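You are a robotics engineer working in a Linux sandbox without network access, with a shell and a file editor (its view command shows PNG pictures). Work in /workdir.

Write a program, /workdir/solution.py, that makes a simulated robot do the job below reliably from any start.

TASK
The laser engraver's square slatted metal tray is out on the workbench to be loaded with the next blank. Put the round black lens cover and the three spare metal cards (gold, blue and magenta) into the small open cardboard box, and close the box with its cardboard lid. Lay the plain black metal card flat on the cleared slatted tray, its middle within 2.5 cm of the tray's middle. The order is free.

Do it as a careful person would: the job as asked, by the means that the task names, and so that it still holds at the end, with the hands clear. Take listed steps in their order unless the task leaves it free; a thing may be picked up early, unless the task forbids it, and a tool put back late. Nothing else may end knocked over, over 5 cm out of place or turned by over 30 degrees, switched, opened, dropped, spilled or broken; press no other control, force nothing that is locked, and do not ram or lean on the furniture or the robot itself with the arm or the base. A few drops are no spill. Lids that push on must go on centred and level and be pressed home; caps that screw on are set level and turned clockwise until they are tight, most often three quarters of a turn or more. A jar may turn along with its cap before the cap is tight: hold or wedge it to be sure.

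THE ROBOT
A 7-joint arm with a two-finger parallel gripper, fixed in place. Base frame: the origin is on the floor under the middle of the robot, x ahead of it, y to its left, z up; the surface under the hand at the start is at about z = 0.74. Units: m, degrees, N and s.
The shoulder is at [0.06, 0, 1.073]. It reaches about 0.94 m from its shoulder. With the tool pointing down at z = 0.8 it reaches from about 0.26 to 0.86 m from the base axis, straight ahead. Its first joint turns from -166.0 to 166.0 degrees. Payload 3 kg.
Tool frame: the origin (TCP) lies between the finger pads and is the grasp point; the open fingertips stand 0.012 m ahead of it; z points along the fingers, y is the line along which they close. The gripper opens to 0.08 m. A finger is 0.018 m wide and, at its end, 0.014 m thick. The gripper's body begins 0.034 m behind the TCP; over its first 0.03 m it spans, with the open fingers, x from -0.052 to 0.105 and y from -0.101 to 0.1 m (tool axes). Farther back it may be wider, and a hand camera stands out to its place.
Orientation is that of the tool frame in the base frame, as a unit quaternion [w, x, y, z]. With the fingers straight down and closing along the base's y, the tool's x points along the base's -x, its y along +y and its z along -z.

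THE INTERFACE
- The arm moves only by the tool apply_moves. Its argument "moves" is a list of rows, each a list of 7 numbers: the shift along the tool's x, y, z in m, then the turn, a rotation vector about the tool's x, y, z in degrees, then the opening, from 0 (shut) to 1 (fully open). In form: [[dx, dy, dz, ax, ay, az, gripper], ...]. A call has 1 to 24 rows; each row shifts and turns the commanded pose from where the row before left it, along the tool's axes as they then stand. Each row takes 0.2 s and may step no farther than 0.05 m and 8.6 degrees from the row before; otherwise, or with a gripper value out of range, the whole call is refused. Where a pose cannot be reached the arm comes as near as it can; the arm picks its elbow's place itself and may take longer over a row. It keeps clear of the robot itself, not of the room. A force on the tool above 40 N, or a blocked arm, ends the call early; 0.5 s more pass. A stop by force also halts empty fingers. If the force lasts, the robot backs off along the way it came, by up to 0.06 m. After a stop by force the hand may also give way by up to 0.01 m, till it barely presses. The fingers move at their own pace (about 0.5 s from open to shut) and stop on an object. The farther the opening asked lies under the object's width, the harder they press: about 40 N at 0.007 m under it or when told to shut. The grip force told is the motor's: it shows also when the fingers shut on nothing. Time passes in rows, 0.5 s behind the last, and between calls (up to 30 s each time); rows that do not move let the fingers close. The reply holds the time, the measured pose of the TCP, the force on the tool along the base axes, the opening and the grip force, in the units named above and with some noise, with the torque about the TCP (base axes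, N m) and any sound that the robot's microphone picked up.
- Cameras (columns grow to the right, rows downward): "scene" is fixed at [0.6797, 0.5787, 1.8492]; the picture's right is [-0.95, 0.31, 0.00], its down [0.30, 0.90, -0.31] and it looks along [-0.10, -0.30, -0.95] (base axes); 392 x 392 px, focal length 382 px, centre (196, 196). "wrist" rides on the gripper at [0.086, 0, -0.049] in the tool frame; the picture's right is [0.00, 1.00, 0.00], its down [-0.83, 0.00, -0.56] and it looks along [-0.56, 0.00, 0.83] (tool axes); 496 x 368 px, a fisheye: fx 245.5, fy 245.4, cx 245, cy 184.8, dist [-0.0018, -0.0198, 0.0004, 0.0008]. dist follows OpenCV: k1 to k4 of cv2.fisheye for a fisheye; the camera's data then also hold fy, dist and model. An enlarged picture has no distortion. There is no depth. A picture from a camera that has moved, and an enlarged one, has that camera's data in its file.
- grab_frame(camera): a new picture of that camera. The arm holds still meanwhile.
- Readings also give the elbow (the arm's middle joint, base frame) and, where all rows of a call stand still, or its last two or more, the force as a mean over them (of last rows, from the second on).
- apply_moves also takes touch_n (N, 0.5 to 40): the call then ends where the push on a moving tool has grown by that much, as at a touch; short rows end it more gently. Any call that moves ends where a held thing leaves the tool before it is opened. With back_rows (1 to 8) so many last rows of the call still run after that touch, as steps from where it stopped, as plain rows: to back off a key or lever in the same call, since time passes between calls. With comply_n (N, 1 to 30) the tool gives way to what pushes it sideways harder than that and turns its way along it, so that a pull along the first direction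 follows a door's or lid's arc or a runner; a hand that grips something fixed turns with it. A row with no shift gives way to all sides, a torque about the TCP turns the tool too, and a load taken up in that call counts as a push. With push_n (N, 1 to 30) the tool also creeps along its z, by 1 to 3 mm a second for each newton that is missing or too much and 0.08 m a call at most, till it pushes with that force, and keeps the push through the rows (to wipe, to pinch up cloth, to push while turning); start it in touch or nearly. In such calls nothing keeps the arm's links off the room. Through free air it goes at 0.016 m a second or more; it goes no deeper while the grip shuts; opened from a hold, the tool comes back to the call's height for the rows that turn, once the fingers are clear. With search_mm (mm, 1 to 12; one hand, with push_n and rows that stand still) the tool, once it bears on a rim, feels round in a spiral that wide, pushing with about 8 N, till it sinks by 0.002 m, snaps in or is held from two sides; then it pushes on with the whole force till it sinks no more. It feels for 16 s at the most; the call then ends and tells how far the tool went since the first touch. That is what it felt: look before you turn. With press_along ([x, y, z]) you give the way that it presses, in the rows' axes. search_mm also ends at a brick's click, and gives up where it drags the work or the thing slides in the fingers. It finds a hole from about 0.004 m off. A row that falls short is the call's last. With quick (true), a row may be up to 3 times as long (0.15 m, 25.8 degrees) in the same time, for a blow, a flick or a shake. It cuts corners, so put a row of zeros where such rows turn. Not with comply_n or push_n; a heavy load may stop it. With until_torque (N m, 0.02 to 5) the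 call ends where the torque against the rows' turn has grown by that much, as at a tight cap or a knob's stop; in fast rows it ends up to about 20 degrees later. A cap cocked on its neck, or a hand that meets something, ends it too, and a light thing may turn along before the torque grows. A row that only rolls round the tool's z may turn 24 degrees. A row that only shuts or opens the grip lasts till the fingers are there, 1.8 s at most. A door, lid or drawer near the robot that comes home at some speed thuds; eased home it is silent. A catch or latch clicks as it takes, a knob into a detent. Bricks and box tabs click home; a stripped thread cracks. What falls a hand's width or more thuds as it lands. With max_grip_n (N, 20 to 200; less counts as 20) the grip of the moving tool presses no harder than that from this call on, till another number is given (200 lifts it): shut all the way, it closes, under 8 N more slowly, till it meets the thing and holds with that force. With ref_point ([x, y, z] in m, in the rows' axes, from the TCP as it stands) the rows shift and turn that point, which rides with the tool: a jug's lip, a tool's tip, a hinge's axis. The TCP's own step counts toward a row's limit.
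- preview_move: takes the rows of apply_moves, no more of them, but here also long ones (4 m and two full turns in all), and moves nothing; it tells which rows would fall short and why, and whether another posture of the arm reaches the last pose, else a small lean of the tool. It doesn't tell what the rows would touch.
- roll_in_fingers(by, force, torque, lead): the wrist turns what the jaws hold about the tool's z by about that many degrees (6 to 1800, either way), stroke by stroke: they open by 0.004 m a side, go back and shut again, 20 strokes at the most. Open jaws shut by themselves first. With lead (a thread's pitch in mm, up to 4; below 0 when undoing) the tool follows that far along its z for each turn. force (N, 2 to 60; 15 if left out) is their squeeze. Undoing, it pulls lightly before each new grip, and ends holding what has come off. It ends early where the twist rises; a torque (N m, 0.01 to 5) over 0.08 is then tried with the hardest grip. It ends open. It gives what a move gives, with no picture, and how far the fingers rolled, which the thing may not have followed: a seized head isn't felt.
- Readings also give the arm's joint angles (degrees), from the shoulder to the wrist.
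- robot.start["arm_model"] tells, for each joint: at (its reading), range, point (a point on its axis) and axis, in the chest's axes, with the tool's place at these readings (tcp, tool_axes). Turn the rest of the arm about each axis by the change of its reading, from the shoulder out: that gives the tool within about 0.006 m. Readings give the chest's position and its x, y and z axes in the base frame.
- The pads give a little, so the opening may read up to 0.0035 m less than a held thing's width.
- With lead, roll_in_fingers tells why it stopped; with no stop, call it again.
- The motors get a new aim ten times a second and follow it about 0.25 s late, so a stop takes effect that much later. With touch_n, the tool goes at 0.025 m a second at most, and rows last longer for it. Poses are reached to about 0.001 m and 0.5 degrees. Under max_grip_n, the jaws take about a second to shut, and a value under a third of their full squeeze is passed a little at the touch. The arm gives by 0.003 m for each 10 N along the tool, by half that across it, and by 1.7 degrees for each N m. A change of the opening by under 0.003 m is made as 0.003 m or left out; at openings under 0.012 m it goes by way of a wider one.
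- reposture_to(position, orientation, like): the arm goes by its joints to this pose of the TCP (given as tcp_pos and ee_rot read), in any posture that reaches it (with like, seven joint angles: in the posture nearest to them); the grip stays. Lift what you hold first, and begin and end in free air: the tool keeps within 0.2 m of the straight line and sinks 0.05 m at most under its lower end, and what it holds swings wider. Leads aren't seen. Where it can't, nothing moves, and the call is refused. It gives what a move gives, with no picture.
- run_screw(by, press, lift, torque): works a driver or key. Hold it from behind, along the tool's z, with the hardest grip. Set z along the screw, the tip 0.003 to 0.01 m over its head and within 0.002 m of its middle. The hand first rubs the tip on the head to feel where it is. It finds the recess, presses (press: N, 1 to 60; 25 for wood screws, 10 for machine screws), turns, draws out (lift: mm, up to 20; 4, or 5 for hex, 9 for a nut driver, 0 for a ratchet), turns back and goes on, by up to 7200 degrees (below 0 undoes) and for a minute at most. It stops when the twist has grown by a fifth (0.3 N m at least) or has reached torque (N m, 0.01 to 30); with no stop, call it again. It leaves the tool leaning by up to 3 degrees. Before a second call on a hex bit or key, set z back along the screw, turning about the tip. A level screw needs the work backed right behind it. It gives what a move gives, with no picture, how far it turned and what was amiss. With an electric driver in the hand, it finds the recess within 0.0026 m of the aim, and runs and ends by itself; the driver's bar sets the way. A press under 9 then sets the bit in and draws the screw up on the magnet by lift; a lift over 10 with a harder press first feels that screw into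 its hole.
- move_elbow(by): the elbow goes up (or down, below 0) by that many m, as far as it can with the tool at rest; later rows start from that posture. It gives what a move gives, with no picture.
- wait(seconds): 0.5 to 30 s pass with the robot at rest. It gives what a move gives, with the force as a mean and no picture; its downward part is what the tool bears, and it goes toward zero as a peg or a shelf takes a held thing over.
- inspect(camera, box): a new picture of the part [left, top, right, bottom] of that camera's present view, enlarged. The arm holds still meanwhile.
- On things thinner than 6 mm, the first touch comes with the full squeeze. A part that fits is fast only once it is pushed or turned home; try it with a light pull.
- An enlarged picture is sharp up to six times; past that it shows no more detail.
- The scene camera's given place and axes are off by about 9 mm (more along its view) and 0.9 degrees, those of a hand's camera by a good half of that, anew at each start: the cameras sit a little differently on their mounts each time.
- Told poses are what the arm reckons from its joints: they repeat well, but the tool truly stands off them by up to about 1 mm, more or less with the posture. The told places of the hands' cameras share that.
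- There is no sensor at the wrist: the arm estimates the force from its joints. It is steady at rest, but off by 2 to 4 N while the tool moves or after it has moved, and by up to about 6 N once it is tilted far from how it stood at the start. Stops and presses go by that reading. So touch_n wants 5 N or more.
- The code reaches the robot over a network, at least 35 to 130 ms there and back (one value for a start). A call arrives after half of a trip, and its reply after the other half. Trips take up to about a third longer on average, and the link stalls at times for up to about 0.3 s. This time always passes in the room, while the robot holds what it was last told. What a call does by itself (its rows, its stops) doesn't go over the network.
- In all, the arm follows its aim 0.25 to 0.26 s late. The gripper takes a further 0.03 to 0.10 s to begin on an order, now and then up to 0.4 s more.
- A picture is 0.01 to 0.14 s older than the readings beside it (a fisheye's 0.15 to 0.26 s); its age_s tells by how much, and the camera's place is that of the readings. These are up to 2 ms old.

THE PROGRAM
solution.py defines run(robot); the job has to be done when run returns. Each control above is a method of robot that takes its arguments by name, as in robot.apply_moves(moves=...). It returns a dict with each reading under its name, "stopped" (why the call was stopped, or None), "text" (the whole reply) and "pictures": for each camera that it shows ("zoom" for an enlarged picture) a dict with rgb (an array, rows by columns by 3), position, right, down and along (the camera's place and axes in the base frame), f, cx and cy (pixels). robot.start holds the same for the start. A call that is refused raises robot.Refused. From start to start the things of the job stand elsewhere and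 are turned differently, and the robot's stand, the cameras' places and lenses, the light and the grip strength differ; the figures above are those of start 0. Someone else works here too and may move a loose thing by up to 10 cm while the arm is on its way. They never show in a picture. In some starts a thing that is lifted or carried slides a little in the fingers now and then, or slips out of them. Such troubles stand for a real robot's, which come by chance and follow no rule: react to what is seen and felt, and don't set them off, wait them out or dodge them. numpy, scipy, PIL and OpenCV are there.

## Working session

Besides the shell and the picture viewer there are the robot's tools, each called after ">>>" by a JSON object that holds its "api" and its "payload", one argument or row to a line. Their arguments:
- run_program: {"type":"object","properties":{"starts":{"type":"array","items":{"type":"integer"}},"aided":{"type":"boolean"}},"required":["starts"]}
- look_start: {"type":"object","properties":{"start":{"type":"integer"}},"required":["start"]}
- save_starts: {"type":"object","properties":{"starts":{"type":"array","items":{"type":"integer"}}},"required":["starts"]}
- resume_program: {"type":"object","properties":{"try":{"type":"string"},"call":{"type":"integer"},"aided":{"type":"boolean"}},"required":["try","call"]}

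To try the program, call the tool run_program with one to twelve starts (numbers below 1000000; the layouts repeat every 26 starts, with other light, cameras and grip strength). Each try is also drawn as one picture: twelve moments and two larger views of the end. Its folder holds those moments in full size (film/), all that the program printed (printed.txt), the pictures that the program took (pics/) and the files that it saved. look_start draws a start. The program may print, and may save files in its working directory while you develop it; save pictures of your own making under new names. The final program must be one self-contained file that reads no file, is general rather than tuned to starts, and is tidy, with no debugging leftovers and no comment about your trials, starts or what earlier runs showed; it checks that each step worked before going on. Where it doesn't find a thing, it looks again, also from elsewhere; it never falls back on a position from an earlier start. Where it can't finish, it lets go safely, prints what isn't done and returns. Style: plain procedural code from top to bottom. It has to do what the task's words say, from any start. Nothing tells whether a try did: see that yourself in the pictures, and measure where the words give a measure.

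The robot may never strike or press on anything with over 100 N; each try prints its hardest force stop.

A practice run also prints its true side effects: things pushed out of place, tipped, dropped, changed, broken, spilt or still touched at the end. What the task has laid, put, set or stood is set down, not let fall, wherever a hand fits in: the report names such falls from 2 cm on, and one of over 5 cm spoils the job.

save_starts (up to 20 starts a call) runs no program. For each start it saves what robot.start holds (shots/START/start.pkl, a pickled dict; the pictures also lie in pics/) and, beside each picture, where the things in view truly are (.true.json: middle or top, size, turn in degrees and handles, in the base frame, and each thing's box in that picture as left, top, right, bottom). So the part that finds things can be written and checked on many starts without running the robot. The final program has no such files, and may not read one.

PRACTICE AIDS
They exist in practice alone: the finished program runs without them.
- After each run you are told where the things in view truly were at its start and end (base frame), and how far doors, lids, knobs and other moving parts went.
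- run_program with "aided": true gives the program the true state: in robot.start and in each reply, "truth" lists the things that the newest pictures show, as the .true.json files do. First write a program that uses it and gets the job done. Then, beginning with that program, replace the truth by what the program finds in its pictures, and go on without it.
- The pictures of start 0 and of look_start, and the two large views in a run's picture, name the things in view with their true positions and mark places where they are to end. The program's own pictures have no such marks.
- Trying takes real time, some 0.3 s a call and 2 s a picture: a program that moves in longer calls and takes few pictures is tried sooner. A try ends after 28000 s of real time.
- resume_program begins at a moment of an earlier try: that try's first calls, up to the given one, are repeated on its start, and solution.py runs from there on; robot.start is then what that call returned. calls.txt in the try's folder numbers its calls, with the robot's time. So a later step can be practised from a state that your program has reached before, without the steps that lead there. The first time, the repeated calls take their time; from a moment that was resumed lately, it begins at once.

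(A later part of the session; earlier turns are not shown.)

View /workdir/pics/m_scene_0.png

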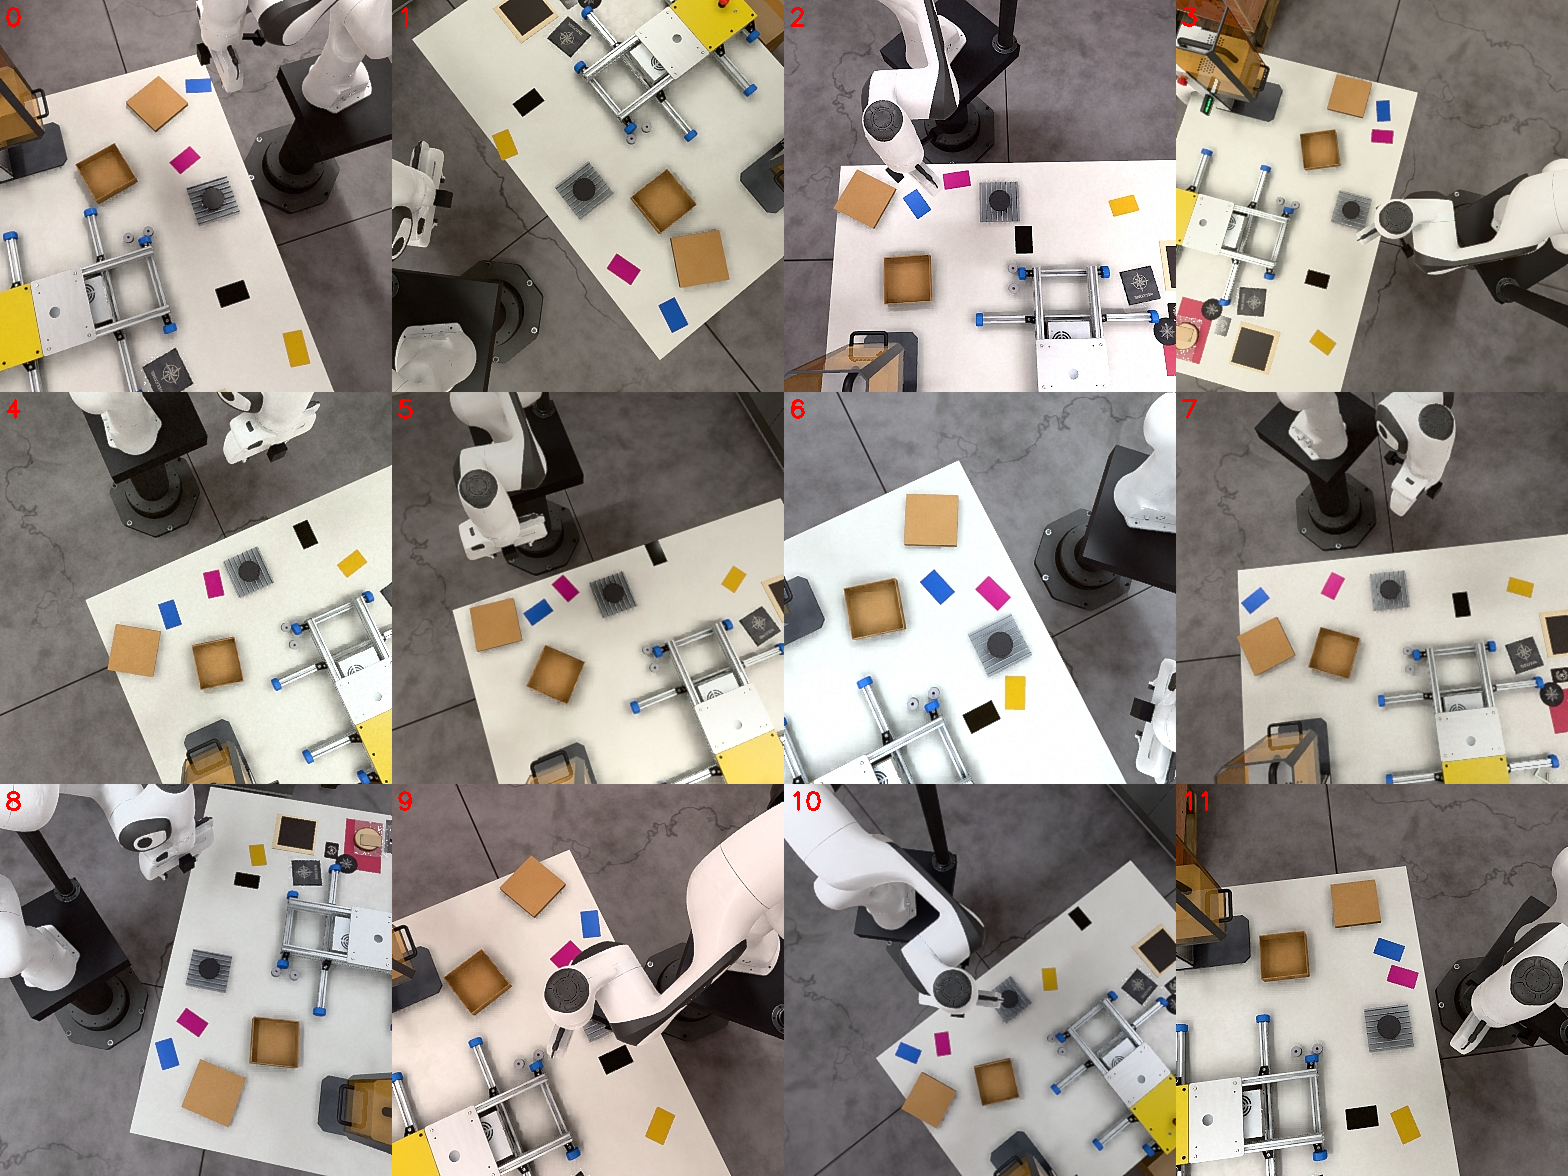

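View /workdir/pics/m_scene_1.png

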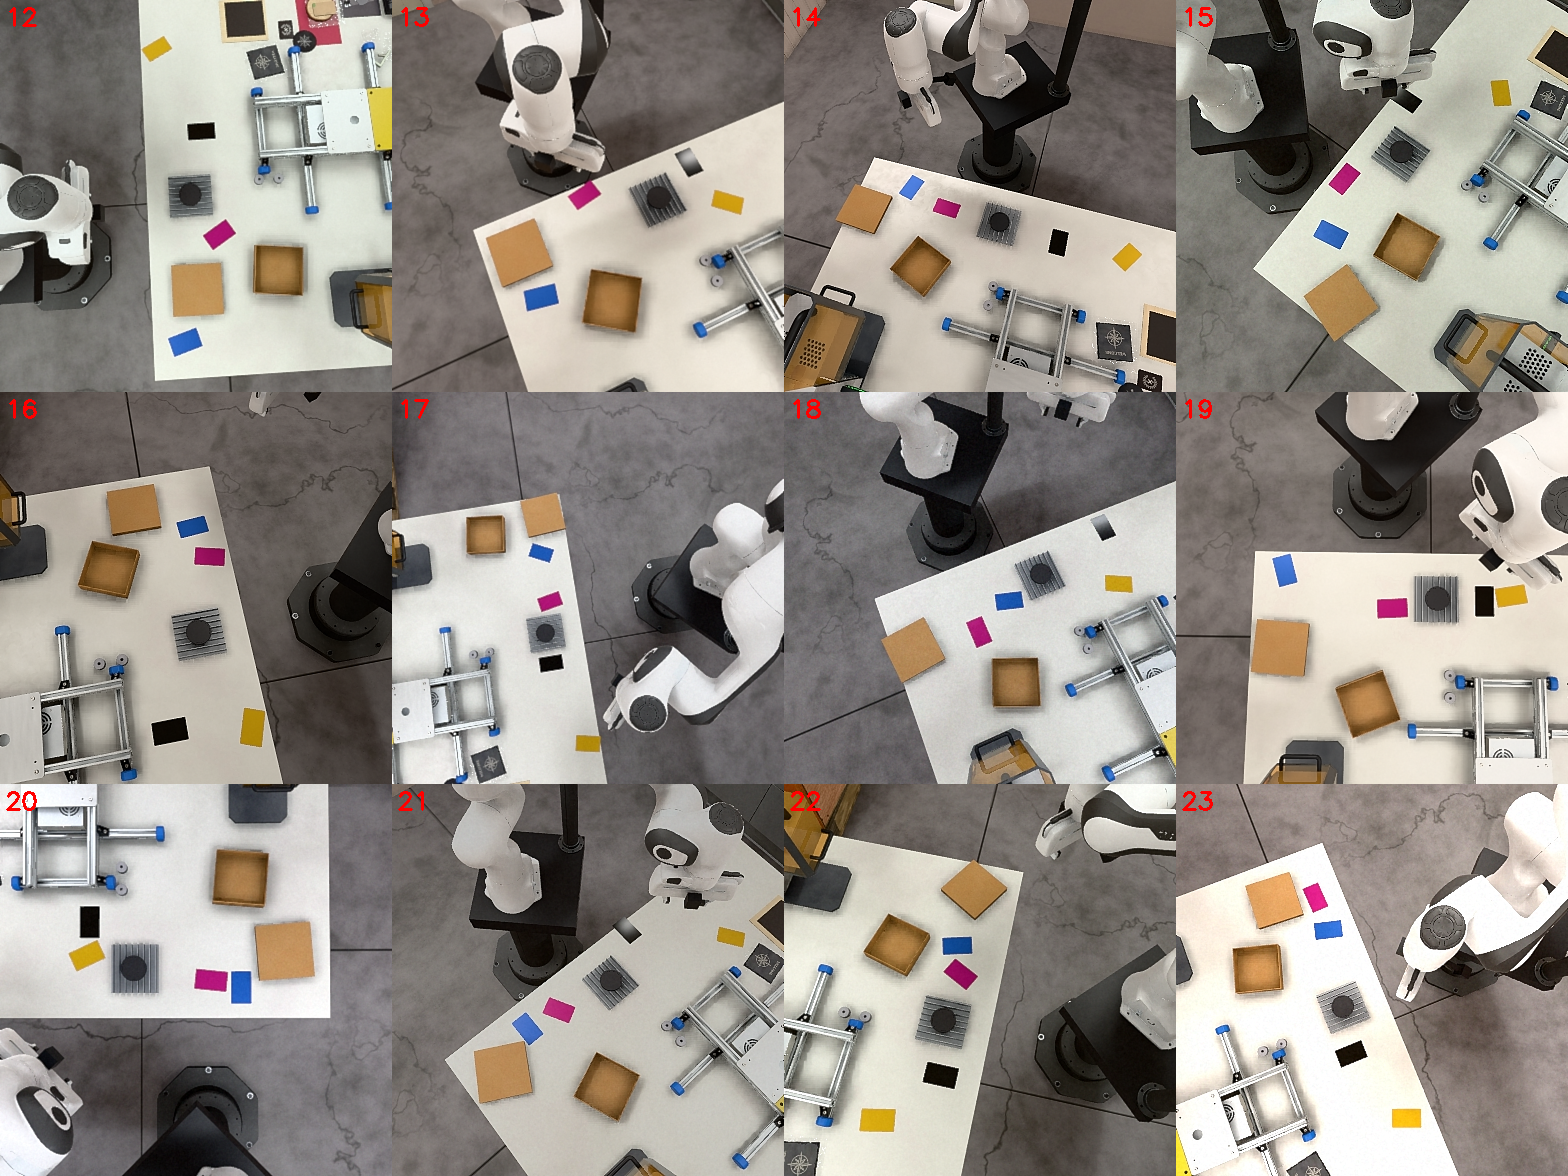

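View /workdir/pics/m_wrist_0.png

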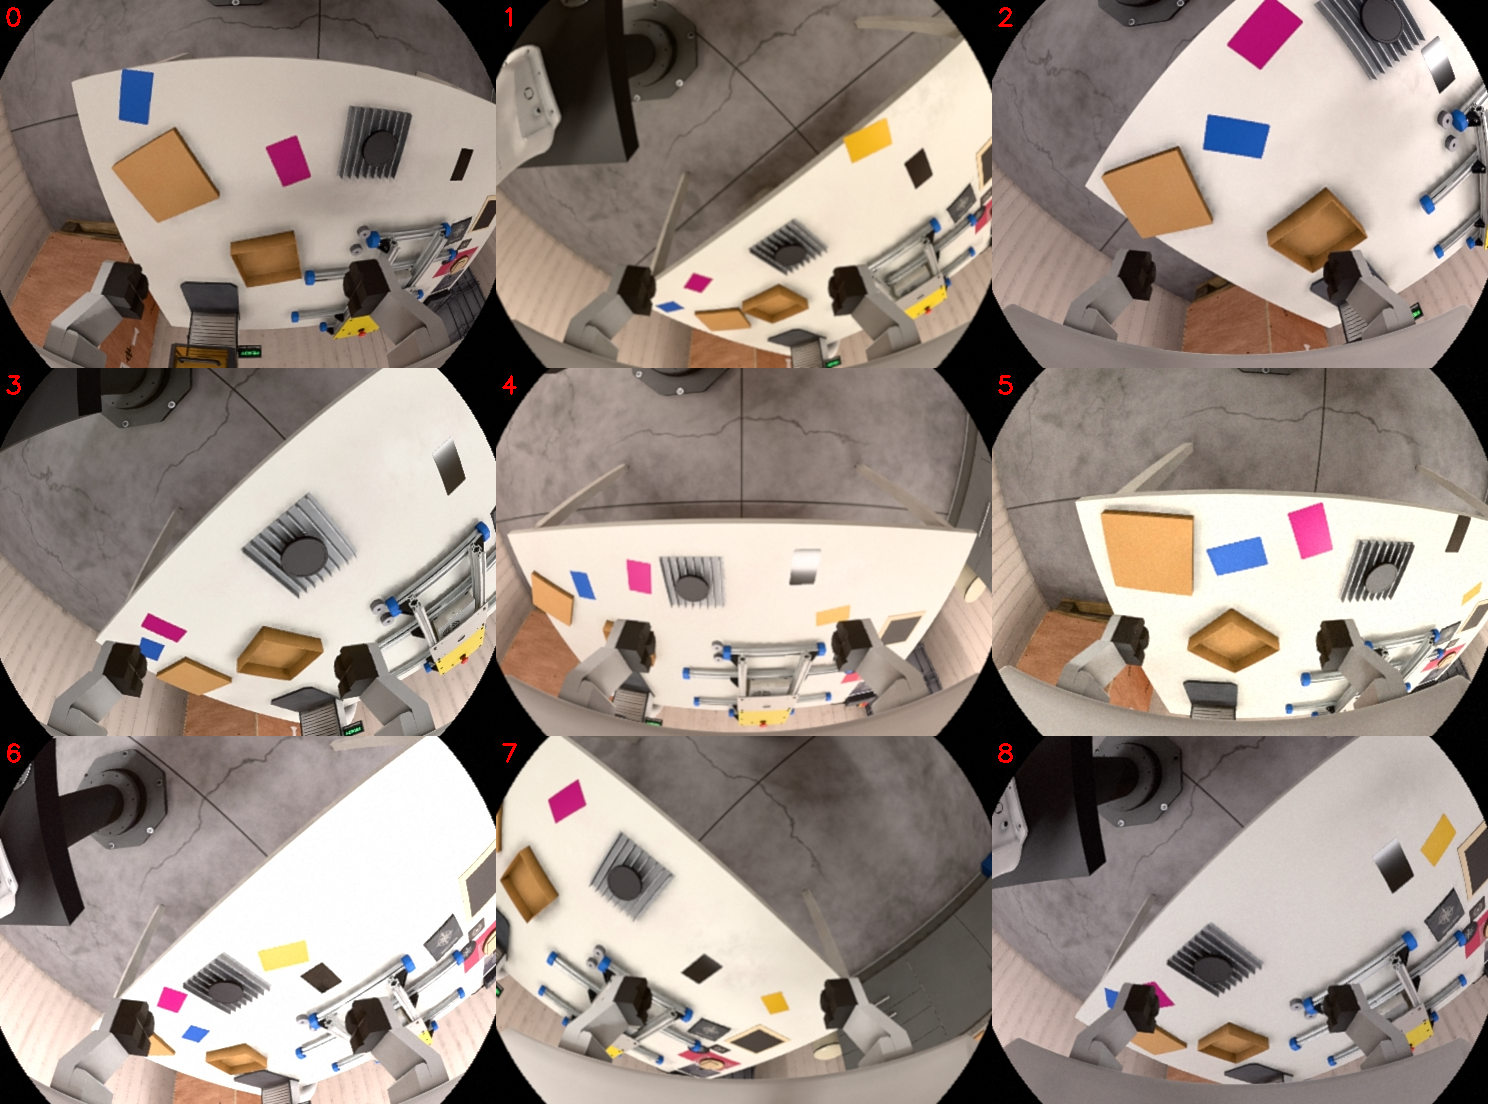

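```bash
mkdir -p /workdir/dev; cd /workdir/dev; cat > lib0.py <<'E'
import numpy as np, cv2, pickle
from scipy.spatial.transform import Rotation as Rot
np.set_printoptions(precision=4, suppress=True, linewidth=160)
S = {}
def quat(r):
    w,x,y,z = r['ee_rot']; return Rot.from_quat([x,y,z,w]).as_matrix()
def pose():
    return np.array(S['r']['tcp_pos'],float), quat(S['r'])
def down(yaw):
    return Rot.from_euler('z',yaw,degrees=True).as_matrix() @ np.diag([-1.,1,-1])
def note(tag):
    r=S['r']; print(tag,'t',r['clock'],'p',r['tcp_pos'],'q',r['ee_rot'],'F',r['ft_force'],'w',r['width'],'gf',r['finger_force'],'stop',r['stopped'], 'j', r.get('joint angles'))
def rows_to(p0,R0,p1,R1,g,step=0.04,turn=8):
    rv=Rot.from_matrix(R0.T@R1).as_rotvec()
    n=max(1,int(np.ceil(max(np.linalg.norm(p1-p0)/step,np.degrees(np.linalg.norm(rv))/turn))))
    out=[]; R=R0
    for i in range(n):
        out.append([*map(float,R.T@(p1-p0)/n),*map(float,np.degrees(rv)/n),float(g)])
        R=R@Rot.from_rotvec(rv/n).as_matrix()
    return out
def go(p=None,R=None,w=None,step=0.04,turn=8,still=0,**kw):
    p0,R0=pose()
    if w is not None: S['g']=min(1,max(0,w/0.08))
    rows=rows_to(p0,R0,p0 if p is None else np.array(p,float),R0 if R is None else R,S['g'],step,turn)+[[0]*6+[S['g']]]*still
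    for i in range(0,len(rows),24):
        S['r']=S['robot'].apply_moves(moves=rows[i:i+24],**kw)
        if S['r']['stopped']: break
    return S['r']
def grip(w,n=4,**kw):
    S['g']=min(1,max(0,w/0.08))
    S['r']=S['robot'].apply_moves(moves=[[0]*6+[S['g']]]*n,**kw)
def init(robot):
    S.update(robot=robot,r=robot.start,g=1.0)
def truth(name,r=None):
    r=r or S['robot'].grab_frame(camera='scene')
    return [t for t in r['truth'] if t['name']==name]
def wrap(a,m=180): return (a+m/2)%m-m/2
E
cat > e1.py <<'E'
def run(robot):
    init(robot)
    print(robot.start.keys())
    cards=truth('metal card',robot.start)
    print(cards)
    c=min(cards,key=lambda t:np.hypot(t['centre'][0]-.569,t['centre'][1]-.099))
    x,y,_=c['centre']; yaw=wrap(c['yaw']+90)
    go([x,y,0.86],down(yaw),0.07); note('above'); print(S['r']['text']); print(S['r'].keys(), S['r']['pictures'].keys())
    robot.grab_frame(camera='wrist')
    go([x,y,0.765]); note('low')
    go([x,y,0.745],step=0.003,touch_n=5); note('touch'); print(S['r']['text'])
    S['r']=robot.wait(seconds=0.5); note('wait')
    robot.grab_frame(camera='wrist')
    grip(0.058); note('g58')
    grip(0.0525); note('g52.5')
    robot.grab_frame(camera='wrist')
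    p,R=pose()
    go(p+[0,0,0.03],step=0.01); note('lift')
    robot.grab_frame(camera='wrist')
    print(truth('metal card'))
    for w in [0.049,0.045,0]:
        grip(w); note('g%g'%w); print(S['r']['text'])
        robot.grab_frame(camera='wrist')
        print([t for t in truth('metal card') if abs(t['centre'][1]-y)<.05])
    go([x,y,0.745],step=0.003,touch_n=5); note('touch')
    grip(0.07)
    go([x,y,0.85])
    # lid corner
    l=truth('mailing box lid',robot.start)[0]
    a=np.radians(wrap(l['yaw']+45,90)); u=np.array([np.cos(a),np.sin(a),0])
    cen=np.array(l['centre']); cor=cen-u*0.143/np.sqrt(2)
    g=cor+u*0.015
    go([g[0],g[1],0.85],down(np.degrees(a)),0.08)
    robot.grab_frame(camera='wrist')
    go([g[0],g[1],0.7545],step=0.02); note('lid low')
    robot.grab_frame(camera='wrist')
    for w in [0.052,0.046,0.042,0.038]:
        grip(w); note('g%g'%w)
    robot.grab_frame(camera='wrist')
    go([g[0],g[1],0.79],step=0.01); note('lid lift')
    robot.grab_frame(camera='wrist')
    print(truth('mailing box lid'))
E
cat lib0.py e1.py > ../solution.py
```

```text
(no output)
```

>>> {"api": "run_program", "payload": {
  "starts": [0],
  "aided": true
}}

```text
start 0: the program ran to its end; ended at 32 s after 36 calls; force stops 0; side effects: none; picture: runs/003_start0/film.png
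truly, at the start (base frame, m): black lens cover middle [0.53, 0.25, 0.759], turned -90.0 degrees; small mailing box middle [0.808, 0.074, 0.757], turned -166.0 degrees; metal card middle [0.452, 0.706, 0.74], turned 173.0 degrees; metal card middle [0.569, 0.099, 0.74], turned -66.0 degrees; metal card middle [0.447, -0.142, 0.74], turned 75.0 degrees; mailing box lid middle [0.596, -0.115, 0.748], turned -64.0 degrees; metal card middle [0.565, 0.522, 0.74], turned -90.0 degrees; slatted laser bed top [0.53, 0.25, 0.755], turned -89.0 degrees; slatted aluminium tray middle [0.53, 0.25, 0.747], turned -90.0 degrees
truly, at the end (base frame, m): black lens cover middle [0.53, 0.25, 0.759], turned -90.0 degrees; small mailing box middle [0.808, 0.074, 0.757], turned -166.0 degrees; metal card middle [0.452, 0.706, 0.74], turned 173.0 degrees; metal card middle [0.569, 0.099, 0.74], turned -66.0 degrees; metal card middle [0.447, -0.142, 0.74], turned 75.0 degrees; mailing box lid middle [0.602, -0.117, 0.748], turned -64.0 degrees; metal card middle [0.565, 0.522, 0.74], turned -90.0 degrees; slatted laser bed top [0.53, 0.25, 0.755], turned -89.0 degrees; slatted aluminium tray middle [0.53, 0.25, 0.747], turned -90.0 degrees; grey spacer middle [0.738, 0.284, 0.748], turned -90.0 degrees
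]
joints allow a turn about the tool's z of: [170.0, -240.0]
chest position: [0.0, -0.0, 1.0728]
chest axes: [[1.0, 0.0, 0.0], [0.0, 1.0, 0.0], [0.0, 0.0, 1.0]]
[{'name': 'metal card', 'centre': [0.569, 0.099, 0.77], 'size': [0.054, 0.086, 0.001], 'yaw': -66.0, 'tilt': 0, 'foot_top_z': [0.77, 0.77]}]
g0 t 15.1 p [0.5688, 0.0985, 0.7819] q [0.001, -0.209, 0.978, 0.001] F [0.4, 0.8, 1.8] w 0.0529 gf 39.1 stop None j [8.2, 26.8, 2.4, 132.4, -2.6, 20.8, -11.4]
clock: 15.1
tcp_pos: [0.5688, 0.0985, 0.7819]
ee_rot: [0.001, -0.209, 0.978, 0.001]
ft_force: [0.4, 0.8, 1.8]
mean force: [0.47, 0.65, 1.7]
wrist_torque: [-0.06, 0.02, -0.02]
width: 0.0529
finger_force: 39.1
joint angles: [8.2, 26.8, 2.4, 132.4, -2.6, 20.8, -11.4]
elbow: [0.2731, 0.0342, 1.318]
joints allow a turn about the tool's z of: [170.0, -240.0]
chest position: [0.0, -0.0, 1.0728]
chest axes: [[1.0, 0.0, 0.0], [0.0, 1.0, 0.0], [0.0, 0.0, 1.0]]
[{'name': 'metal card', 'centre': [0.569, 0.099, 0.77], 'size': [0.054, 0.086, 0.001], 'yaw': -66.0, 'tilt': 0, 'foot_top_z': [0.77, 0.77]}]
touch t 18.2 p [0.5687, 0.0988, 0.7522] q [0.001, -0.209, 0.978, 0.001] F [-1.3, -0.8, 5.0] w 0.0527 gf 38.9 stop stopped in row 13: the force on the tool changed by as much as was asked; the commanded pose now lies on the row's line, as far along as the tool got j [8.5, 31.4, 2.0, 131.0, -3.0, 17.6, -11.1]
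lid low t 24.2 p [0.5144, -0.0864, 0.7546] q [-0.002, 0.168, 0.986, -0.004] F [0.7, -2.2, 3.1] w 0.0798 gf 0.1 stop None j [-4.0, 26.4, -5.0, 141.4, 8.2, 12.6, 2.7]
g0.052 t 25.8 p [0.5144, -0.0862, 0.7543] q [-0.002, 0.167, 0.986, -0.001] F [1.6, -2.5, 3.2] w 0.0517 gf 0.0 stop None j [-4.6, 26.4, -4.5, 141.5, 8.5, 12.5, 2.2]
g0.046 t 27.3 p [0.5144, -0.0862, 0.7543] q [-0.002, 0.167, 0.986, -0.001] F [1.6, -2.3, 3.3] w 0.0458 gf 0.0 stop None j [-4.6, 26.4, -4.5, 141.5, 8.5, 12.5, 2.2]
g0.042 t 28.7 p [0.5144, -0.0862, 0.7543] q [-0.002, 0.167, 0.986, -0.001] F [1.5, -2.6, 3.1] w 0.0416 gf 0.1 stop None j [-4.6, 26.4, -4.5, 141.5, 8.5, 12.5, 2.2]
g0.038 t 30.0 p [0.5144, -0.0862, 0.7543] q [-0.002, 0.167, 0.986, -0.001] F [1.6, -2.5, 3.2] w 0.0377 gf 0.0 stop None j [-4.6, 26.4, -4.5, 141.5, 8.5, 12.5, 2.2]
lid lift t 31.4 p [0.514, -0.088, 0.7897] q [-0.002, 0.167, 0.986, -0.001] F [-1.3, 0.2, 0.9] w 0.0377 gf 0.0 stop None j [-3.2, 20.3, -6.4, 143.2, 7.0, 17.0, 3.3]
[{'name': 'mailing box lid', 'centre': [0.602, -0.117, 0.748], 'size': [0.143, 0.143, 0.016], 'yaw': -64.0, 'tilt': 0, 'foot_top_z': [0.74, 0.756]}]
```

```bash
cd /workdir; ls runs runs/003_start0 runs/003_start0/pics | head -80; grep -E "^(above|low|touch|wait|g[0-9]|lift|dict_keys|\[\{)" runs/003_start0/printed.txt | cut -c1-330
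```

```text
runs:
003_start0

runs/003_start0:
calls.txt
film
film.png
pics
printed.txt
solution.py

runs/003_start0/pics:
000_scene.json
000_scene.png
000_wrist.json
000_wrist.png
002_wrist.json
002_wrist.png
007_wrist.json
007_wrist.png
010_wrist.json
010_wrist.png
012_wrist.json
012_wrist.png
013_scene.json
013_scene.png
015_wrist.json
015_wrist.png
016_scene.json
016_scene.png
018_wrist.json
018_wrist.png
019_scene.json
019_scene.png
021_wrist.json
021_wrist.png
022_scene.json
022_scene.png
028_wrist.json
028_wrist.png
030_wrist.json
030_wrist.png
036_wrist.json
036_wrist.png
038_wrist.json
038_wrist.png
039_scene.json
039_scene.png
dict_keys(['stopped', 'text', 'clock', 'tcp_pos', 'ee_rot', 'ft_force', 'wrist_torque', 'width', 'finger_force', 'joint angles', 'elbow', 'chest position', 'chest axes', 'truth', 'pictures', 'arm_model'])
[{'name': 'metal card', 'centre': [0.452, 0.706, 0.74], 'size': [0.054, 0.086, 0.001], 'yaw': 173.0, 'tilt': 0, 'foot_top_z': [0.74, 0.741]}, {'name': 'metal card', 'centre': [0.569, 0.099, 0.74], 'size': [0.054, 0.086, 0.001], 'yaw': -66.0, 'tilt': 0, 'foot_top_z': [0.74, 0.741]}, {'name': 'metal card', 'centre': [0.447, -0.142
above t 1.7 p [0.5691, 0.0998, 0.8594] q [-0.001, -0.21, 0.978, 0.001] F [-1.7, -1.7, 2.1] w 0.0699 gf 0.0 stop None j [7.9, 15.7, 3.0, 133.7, -1.3, 30.7, -12.2]
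dict_keys(['stopped', 'text', 'clock', 'tcp_pos', 'ee_rot', 'ft_force', 'wrist_torque', 'width', 'finger_force', 'joint angles', 'elbow', "joints allow a turn about the tool's z of", 'chest position', 'chest axes', 'truth', 'pictures']) dict_keys([])
low t 2.9 p [0.569, 0.0981, 0.7651] q [0.001, -0.209, 0.978, 0.001] F [-1.3, 0.2, 1.9] w 0.0699 gf 0.1 stop None j [8.4, 29.4, 2.1, 131.6, -2.7, 19.0, -11.4]
touch t 5.0 p [0.5688, 0.0988, 0.7524] q [0.001, -0.209, 0.978, 0.001] F [-0.7, -0.1, 1.4] w 0.0699 gf 0.1 stop stopped in row 7: the force on the tool changed by as much as was asked; the commanded pose now lies on the row's line, as far along as the tool got j [8.6, 31.4, 1.9, 131.0, -2.9, 17.6, -11.1]
wait t 6.0 p [0.5688, 0.0988, 0.7524] q [0.001, -0.209, 0.978, 0.001] F [-0.9, -0.2, 1.5] w 0.0699 gf 0.0 stop None j [8.6, 31.4, 1.9, 131.0, -2.9, 17.6, -11.1]
g58 t 7.6 p [0.5688, 0.0988, 0.7524] q [0.001, -0.209, 0.978, 0.001] F [-0.9, -0.2, 1.4] w 0.058 gf 0.0 stop None j [8.6, 31.4, 1.9, 131.0, -2.9, 17.6, -11.1]
g52.5 t 9.1 p [0.5688, 0.0987, 0.7524] q [0.001, -0.209, 0.978, 0.001] F [-0.7, -0.1, 1.5] w 0.0536 gf 6.1 stop None j [8.6, 31.4, 1.9, 131.0, -2.9, 17.6, -11.1]
lift t 10.5 p [0.5687, 0.0985, 0.7819] q [0.001, -0.209, 0.978, 0.001] F [0.5, 0.7, 1.3] w 0.0536 gf 6.0 stop None j [8.2, 26.8, 2.4, 132.4, -2.6, 20.8, -11.4]
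[{'name': 'metal card', 'centre': [0.452, 0.706, 0.74], 'size': [0.054, 0.086, 0.001], 'yaw': 173.0, 'tilt': 0, 'foot_top_z': [0.74, 0.741]}, {'name': 'metal card', 'centre': [0.569, 0.099, 0.77], 'size': [0.054, 0.086, 0.001], 'yaw': -66.0, 'tilt': 0, 'foot_top_z': [0.77, 0.771]}, {'name': 'metal card', 'centre': [0.447, -0.142
g0.049 t 12.0 p [0.5688, 0.0985, 0.7819] q [0.001, -0.209, 0.978, 0.001] F [0.4, 0.8, 1.7] w 0.0529 gf 21.6 stop None j [8.2, 26.8, 2.4, 132.4, -2.6, 20.8, -11.4]
[{'name': 'metal card', 'centre': [0.569, 0.099, 0.77], 'size': [0.054, 0.086, 0.001], 'yaw': -66.0, 'tilt': 0, 'foot_top_z': [0.77, 0.771]}]
g0.045 t 13.6 p [0.5688, 0.0985, 0.7819] q [0.001, -0.209, 0.978, 0.001] F [0.4, 0.6, 1.7] w 0.0529 gf 38.9 stop None j [8.2, 26.8, 2.4, 132.4, -2.6, 20.8, -11.4]
[{'name': 'metal card', 'centre': [0.569, 0.099, 0.77], 'size': [0.054, 0.086, 0.001], 'yaw': -66.0, 'tilt': 0, 'foot_top_z': [0.77, 0.77]}]
g0 t 15.1 p [0.5688, 0.0985, 0.7819] q [0.001, -0.209, 0.978, 0.001] F [0.4, 0.8, 1.8] w 0.0529 gf 39.1 stop None j [8.2, 26.8, 2.4, 132.4, -2.6, 20.8, -11.4]
[{'name': 'metal card', 'centre': [0.569, 0.099, 0.77], 'size': [0.054, 0.086, 0.001], 'yaw': -66.0, 'tilt': 0, 'foot_top_z': [0.77, 0.77]}]
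touch t 18.2 p [0.5687, 0.0988, 0.7522] q [0.001, -0.209, 0.978, 0.001] F [-1.3, -0.8, 5.0] w 0.0527 gf 38.9 stop stopped in row 13: the force on the tool changed by as much as was asked; the commanded pose now lies on the row's line, as far along as the tool got j [8.5, 31.4, 2.0, 131.0, -3.0, 17.6, -11.1]
g0.052 t 25.8 p [0.5144, -0.0862, 0.7543] q [-0.002, 0.167, 0.986, -0.001] F [1.6, -2.5, 3.2] w 0.0517 gf 0.0 stop None j [-4.6, 26.4, -4.5, 141.5, 8.5, 12.5, 2.2]
g0.046 t 27.3 p [0.5144, -0.0862, 0.7543] q [-0.002, 0.167, 0.986, -0.001] F [1.6, -2.3, 3.3] w 0.0458 gf 0.0 stop None j [-4.6, 26.4, -4.5, 141.5, 8.5, 12.5, 2.2]
g0.042 t 28.7 p [0.5144, -0.0862, 0.7543] q [-0.002, 0.167, 0.986, -0.001] F [1.5, -2.6, 3.1] w 0.0416 gf 0.1 stop None j [-4.6, 26.4, -4.5, 141.5, 8.5, 12.5, 2.2]
g0.038 t 30.0 p [0.5144, -0.0862, 0.7543] q [-0.002, 0.167, 0.986, -0.001] F [1.6, -2.5, 3.2] w 0.0377 gf 0.0 stop None j [-4.6, 26.4, -4.5, 141.5, 8.5, 12.5, 2.2]
[{'name': 'mailing box lid', 'centre': [0.602, -0.117, 0.748], 'size': [0.143, 0.143, 0.016], 'yaw': -64.0, 'tilt': 0, 'foot_top_z': [0.74, 0.756]}]
```

View /workdir/runs/003_start0/film.png

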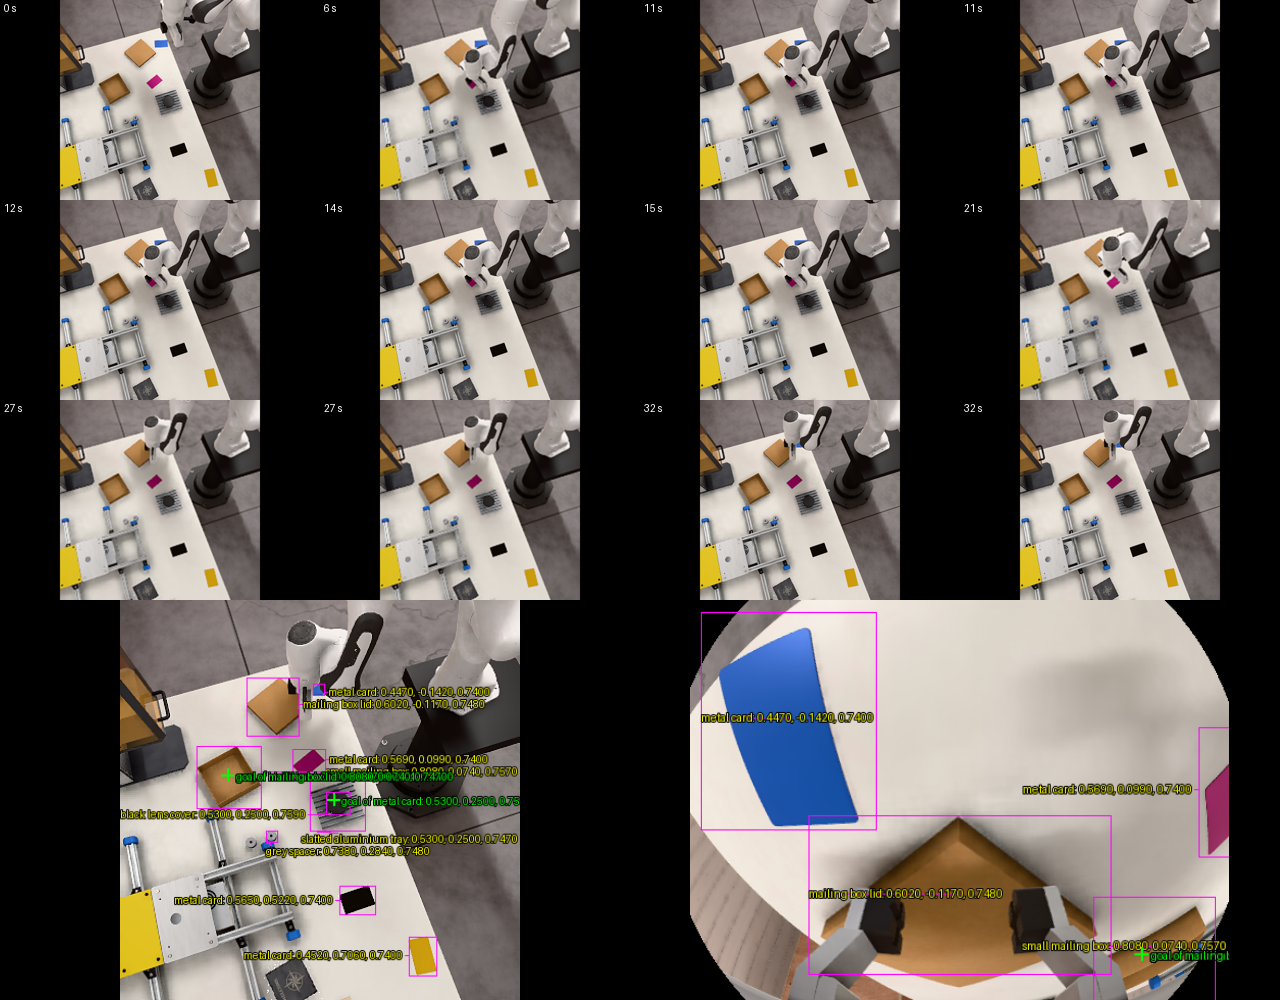

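```bash
cd /workdir; cat > dev/mont.py <<'E'
import sys, cv2, numpy as np, os
out=sys.argv[1]; n=int(sys.argv[2]); sc=float(sys.argv[3]); ims=[]
for f in sys.argv[4:]:
    im=cv2.imread(f); im=cv2.resize(im,None,fx=sc,fy=sc,interpolation=cv2.INTER_AREA if sc<1 else cv2.INTER_CUBIC)
    cv2.putText(im,os.path.basename(f)[:-4],(5,15),0,0.5,(0,0,255),1); ims.append(im)
H=max(i.shape[0] for i in ims); W=max(i.shape[1] for i in ims)
ims=[cv2.copyMakeBorder(i,0,H-i.shape[0],0,W-i.shape[1],0) for i in ims]
while len(ims)%n: ims.append(np.zeros_like(ims[0]))
cv2.imwrite(out,np.vstack([np.hstack(ims[i:i+n]) for i in range(0,len(ims),n)]))
E
P=runs/003_start0/pics; python3 dev/mont.py pics/a.png 3 1 $P/002_wrist.png $P/007_wrist.png $P/012_wrist.png $P/021_wrist.png $P/028_wrist.png $P/030_wrist.png; ls runs/003_start0/film; cat runs/003_start0/calls.txt | head -8 | cut -c1-250
```

```text
00_0s.png
01_6s.png
02_11s.png
03_11s.png
04_12s.png
05_14s.png
06_15s.png
07_21s.png
08_27s.png
09_27s.png
10_32s.png
11_32s.png
1 1.7 s apply_moves
2 1.8 s grab_frame
3 2.9 s apply_moves
4 5.0 s apply_moves
5 6.0 s wait
6 6.0 s grab_frame
7 7.6 s apply_moves
8 9.1 s apply_moves
```

View /workdir/pics/a.png

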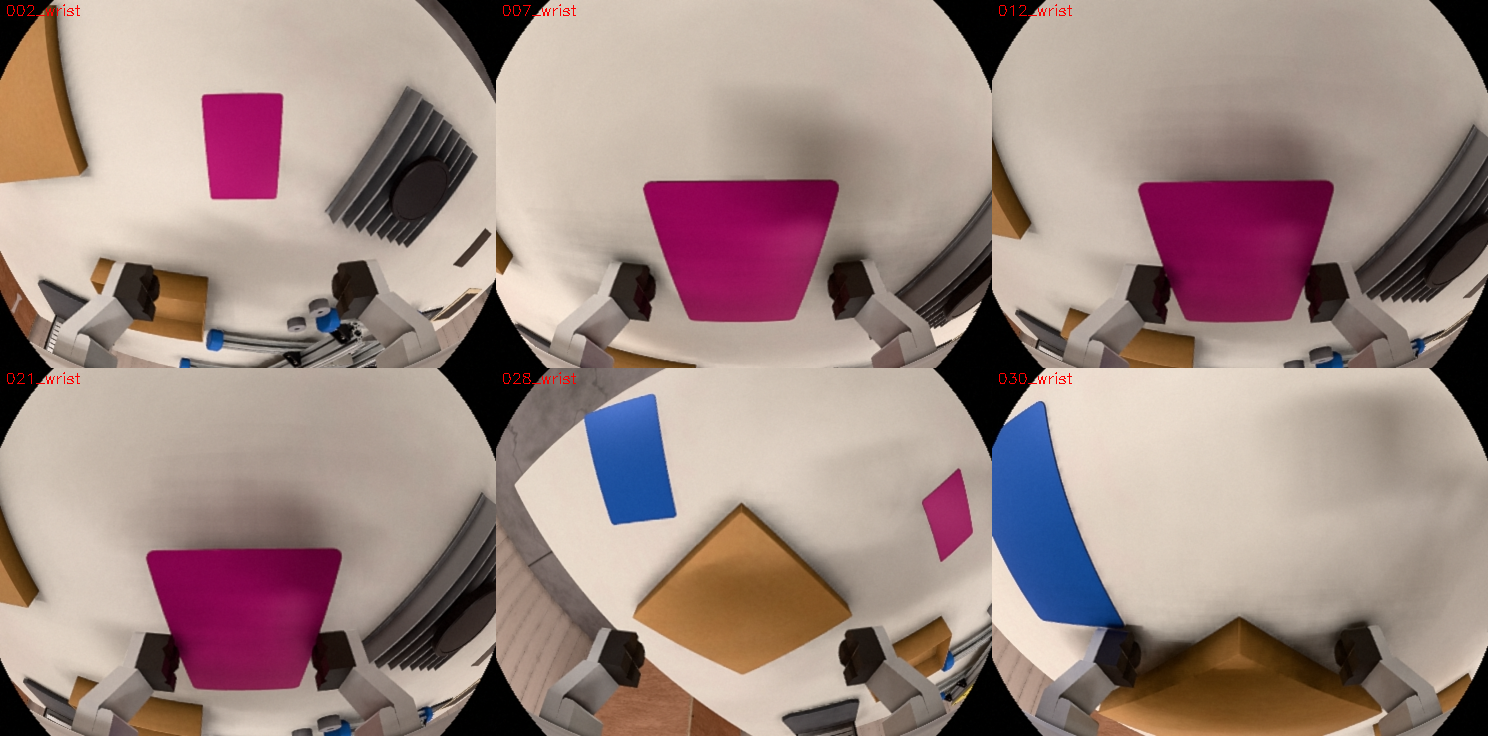

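```bash
cd /workdir/dev; cat > geo.py <<'E'
import pickle, json, numpy as np, cv2
def load(s):
    d=pickle.load(open(f'/workdir/shots/{s}/start.pkl','rb'))
    T={}
    for c in ['scene','wrist']:
        for t in json.load(open(f'/workdir/shots/{s}/pics/000_{c}.true.json'))['things']:
            T[(t['name'],tuple(t.get('centre',t.get('top'))))]=t
    return d,list(T.values())
def project(c,P):
    v=np.asarray(P,float)-c['position']
    x,y,z=v@c['right'],v@c['down'],v@c['along']
    if c.get('model')=='fisheye':
        r=np.hypot(x,y)+1e-12; th=np.arctan2(r,z); k=c['dist']
        s=th*(1+k[0]*th**2+k[1]*th**4+k[2]*th**6+k[3]*th**8)/r
        return np.stack([c['cx']+c['f']*x*s,c['cy']+c['fy']*y*s],-1)
    return np.stack([c['cx']+c['f']*x/z,c['cy']+c['f']*y/z],-1)
if __name__=='__main__':
    ims=[]; out={}
    for s in range(26):
        d,T=load(s)
        a=np.radians([t for t in T if t['name']=='black lens cover'][0]['yaw']+90)
        ex=np.array([np.cos(a),np.sin(a),0]); ey=np.array([-np.sin(a),np.cos(a),0])
        X,Y=np.meshgrid(np.arange(1.25,0.1,-.004),np.arange(.85,-.55,-.004),indexing='ij')
        P=X[...,None]*ex+Y[...,None]*ey+[0,0,.74]
        uv=project(d['pictures']['scene'],P).astype(np.float32)
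        im=cv2.remap(d['pictures']['scene']['rgb'],uv[...,0]-.5,uv[...,1]-.5,cv2.INTER_LINEAR)
        g=im.min(2).astype(float); br=g>0.7*np.percentile(g,85)
        j=(Y[0]<0.25)&(Y[0]>-.2); fr=np.median([X[np.nonzero(br[:,k])[0].max(),0] for k in np.nonzero(j)[0] if br[:,k].any()])
        i=(X[:,0]>fr+.03)&(X[:,0]<fr+.4); ri=np.median([Y[0,np.nonzero(br[k])[0].max()] for k in np.nonzero(i)[0] if br[k].any()])
        f=lambda n:[(round(float(np.dot(t['centre'],ex)),3),round(float(np.dot(t['centre'],ey)),3),round((t['yaw']-np.degrees(a)+45)%90-45)) for t in T if t['name']==n]
        print(s,round(np.degrees(a)),'front %.2f right %.2f'%(fr,ri),'lid',*f('mailing box lid'),'box',*f('small mailing box'),'tray',*f('black lens cover'))
        im=im[:,:,::-1].copy(); cv2.putText(im,str(s),(5,25),0,0.8,(0,0,255),2); ims.append(im)
    ims=ims[:20]
    cv2.imwrite('/workdir/pics/a.png',np.vstack([np.hstack(ims[i:i+5]) for i in range(0,20,5)]))
E
python3 geo.py
```

```text
0 0 front 0.39 right -0.31 lid (0.596, -0.115, 26) box (0.808, 0.074, 14) tray (0.53, 0.25, 0)
1 45 front 0.49 right -0.43 lid (0.769, -0.264, -29) box (0.79, -0.07, 0) tray (0.63, 0.1, 0)
2 45 front 0.14 right -0.23 lid (0.564, -0.223, -27) box (0.814, -0.078, 3) tray (0.58, 0.201, 0)
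3 45 front 0.23 right -0.03 lid (0.754, -0.327, 0) box (0.803, -0.09, 23) tray (0.63, 0.1, 0)
4 0 front 0.50 right -0.35 lid (0.71, -0.28, -33) box (0.849, -0.058, -13) tray (0.63, 0.15, 0)
5 0 front 0.49 right -0.38 lid (0.595, -0.242, -6) box (0.809, -0.109, -43) tray (0.63, 0.15, 0)
6 45 front 0.47 right -0.38 lid (0.595, -0.235, -28) box (0.831, -0.078, -14) tray (0.58, 0.15, 0)
7 -45 front 0.50 right -0.31 lid (0.77, -0.226, 22) box (0.817, -0.002, -22) tray (0.63, 0.2, 0)
8 45 front 0.41 right -0.43 lid (0.612, -0.31, -11) box (0.761, -0.136, 5) tray (0.53, 0.05, 0)
9 45 front 0.16 right -0.37 lid (0.505, -0.44, 24) box (0.764, -0.227, 15) tray (0.479, 0.0, 0)
10 45 front 0.17 right -0.16 lid (0.685, -0.346, 24) box (0.781, -0.118, -25) tray (0.58, 0.1, 0)
11 45 front 0.18 right -0.36 lid (0.579, -0.247, 0) box (0.809, -0.099, 0) tray (0.53, 0.15, 0)
12 0 front 0.21 right -0.14 lid (0.633, -0.123, -1) box (0.866, -0.083, -7) tray (0.63, 0.15, 0)
13 45 front 0.17 right -0.13 lid (0.613, -0.265, -1) box (0.83, -0.088, -34) tray (0.63, 0.151, 0)
14 45 front 0.49 right -0.34 lid (0.703, -0.308, -4) box (0.839, -0.052, -21) tray (0.63, 0.151, 0)
15 45 front 0.39 right -0.36 lid (0.648, -0.287, -17) box (0.702, -0.063, 7) tray (0.53, 0.15, 0)
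16 45 front 0.55 right -0.35 lid (0.8, -0.25, 0) box (0.89, -0.07, -23) tray (0.68, 0.15, 0)
17 45 front 0.56 right -0.39 lid (0.624, -0.337, 4) box (0.843, -0.293, -6) tray (0.68, 0.1, 0)
18 45 front 0.44 right -0.35 lid (0.647, -0.301, 7) box (0.85, -0.057, -21) tray (0.58, 0.15, 0)
19 45 front 0.46 right -0.36 lid (0.719, -0.276, -4) box (0.862, -0.036, 21) tray (0.58, 0.15, 0)
20 45 front 0.50 right -0.31 lid (0.674, -0.192, 5) box (0.862, -0.077, -5) tray (0.63, 0.2, 0)
21 45 front 0.34 right -0.52 lid (0.484, -0.406, -28) box (0.701, -0.212, 22) tray (0.479, 0.0, 0)
22 45 front 0.47 right -0.37 lid (0.586, -0.264, -32) box (0.759, -0.035, -15) tray (0.58, 0.15, 0)
23 45 front 0.10 right -0.09 lid (0.706, -0.286, -3) box (0.824, -0.1, -16) tray (0.63, 0.1, 0)
24 45 front 0.50 right -0.37 lid (0.672, -0.283, -32) box (0.818, -0.064, -12) tray (0.63, 0.151, 0)
25 45 front 0.10 right -0.03 lid (0.59, -0.292, -11) box (0.823, -0.081, -2) tray (0.63, 0.151, 0)
```

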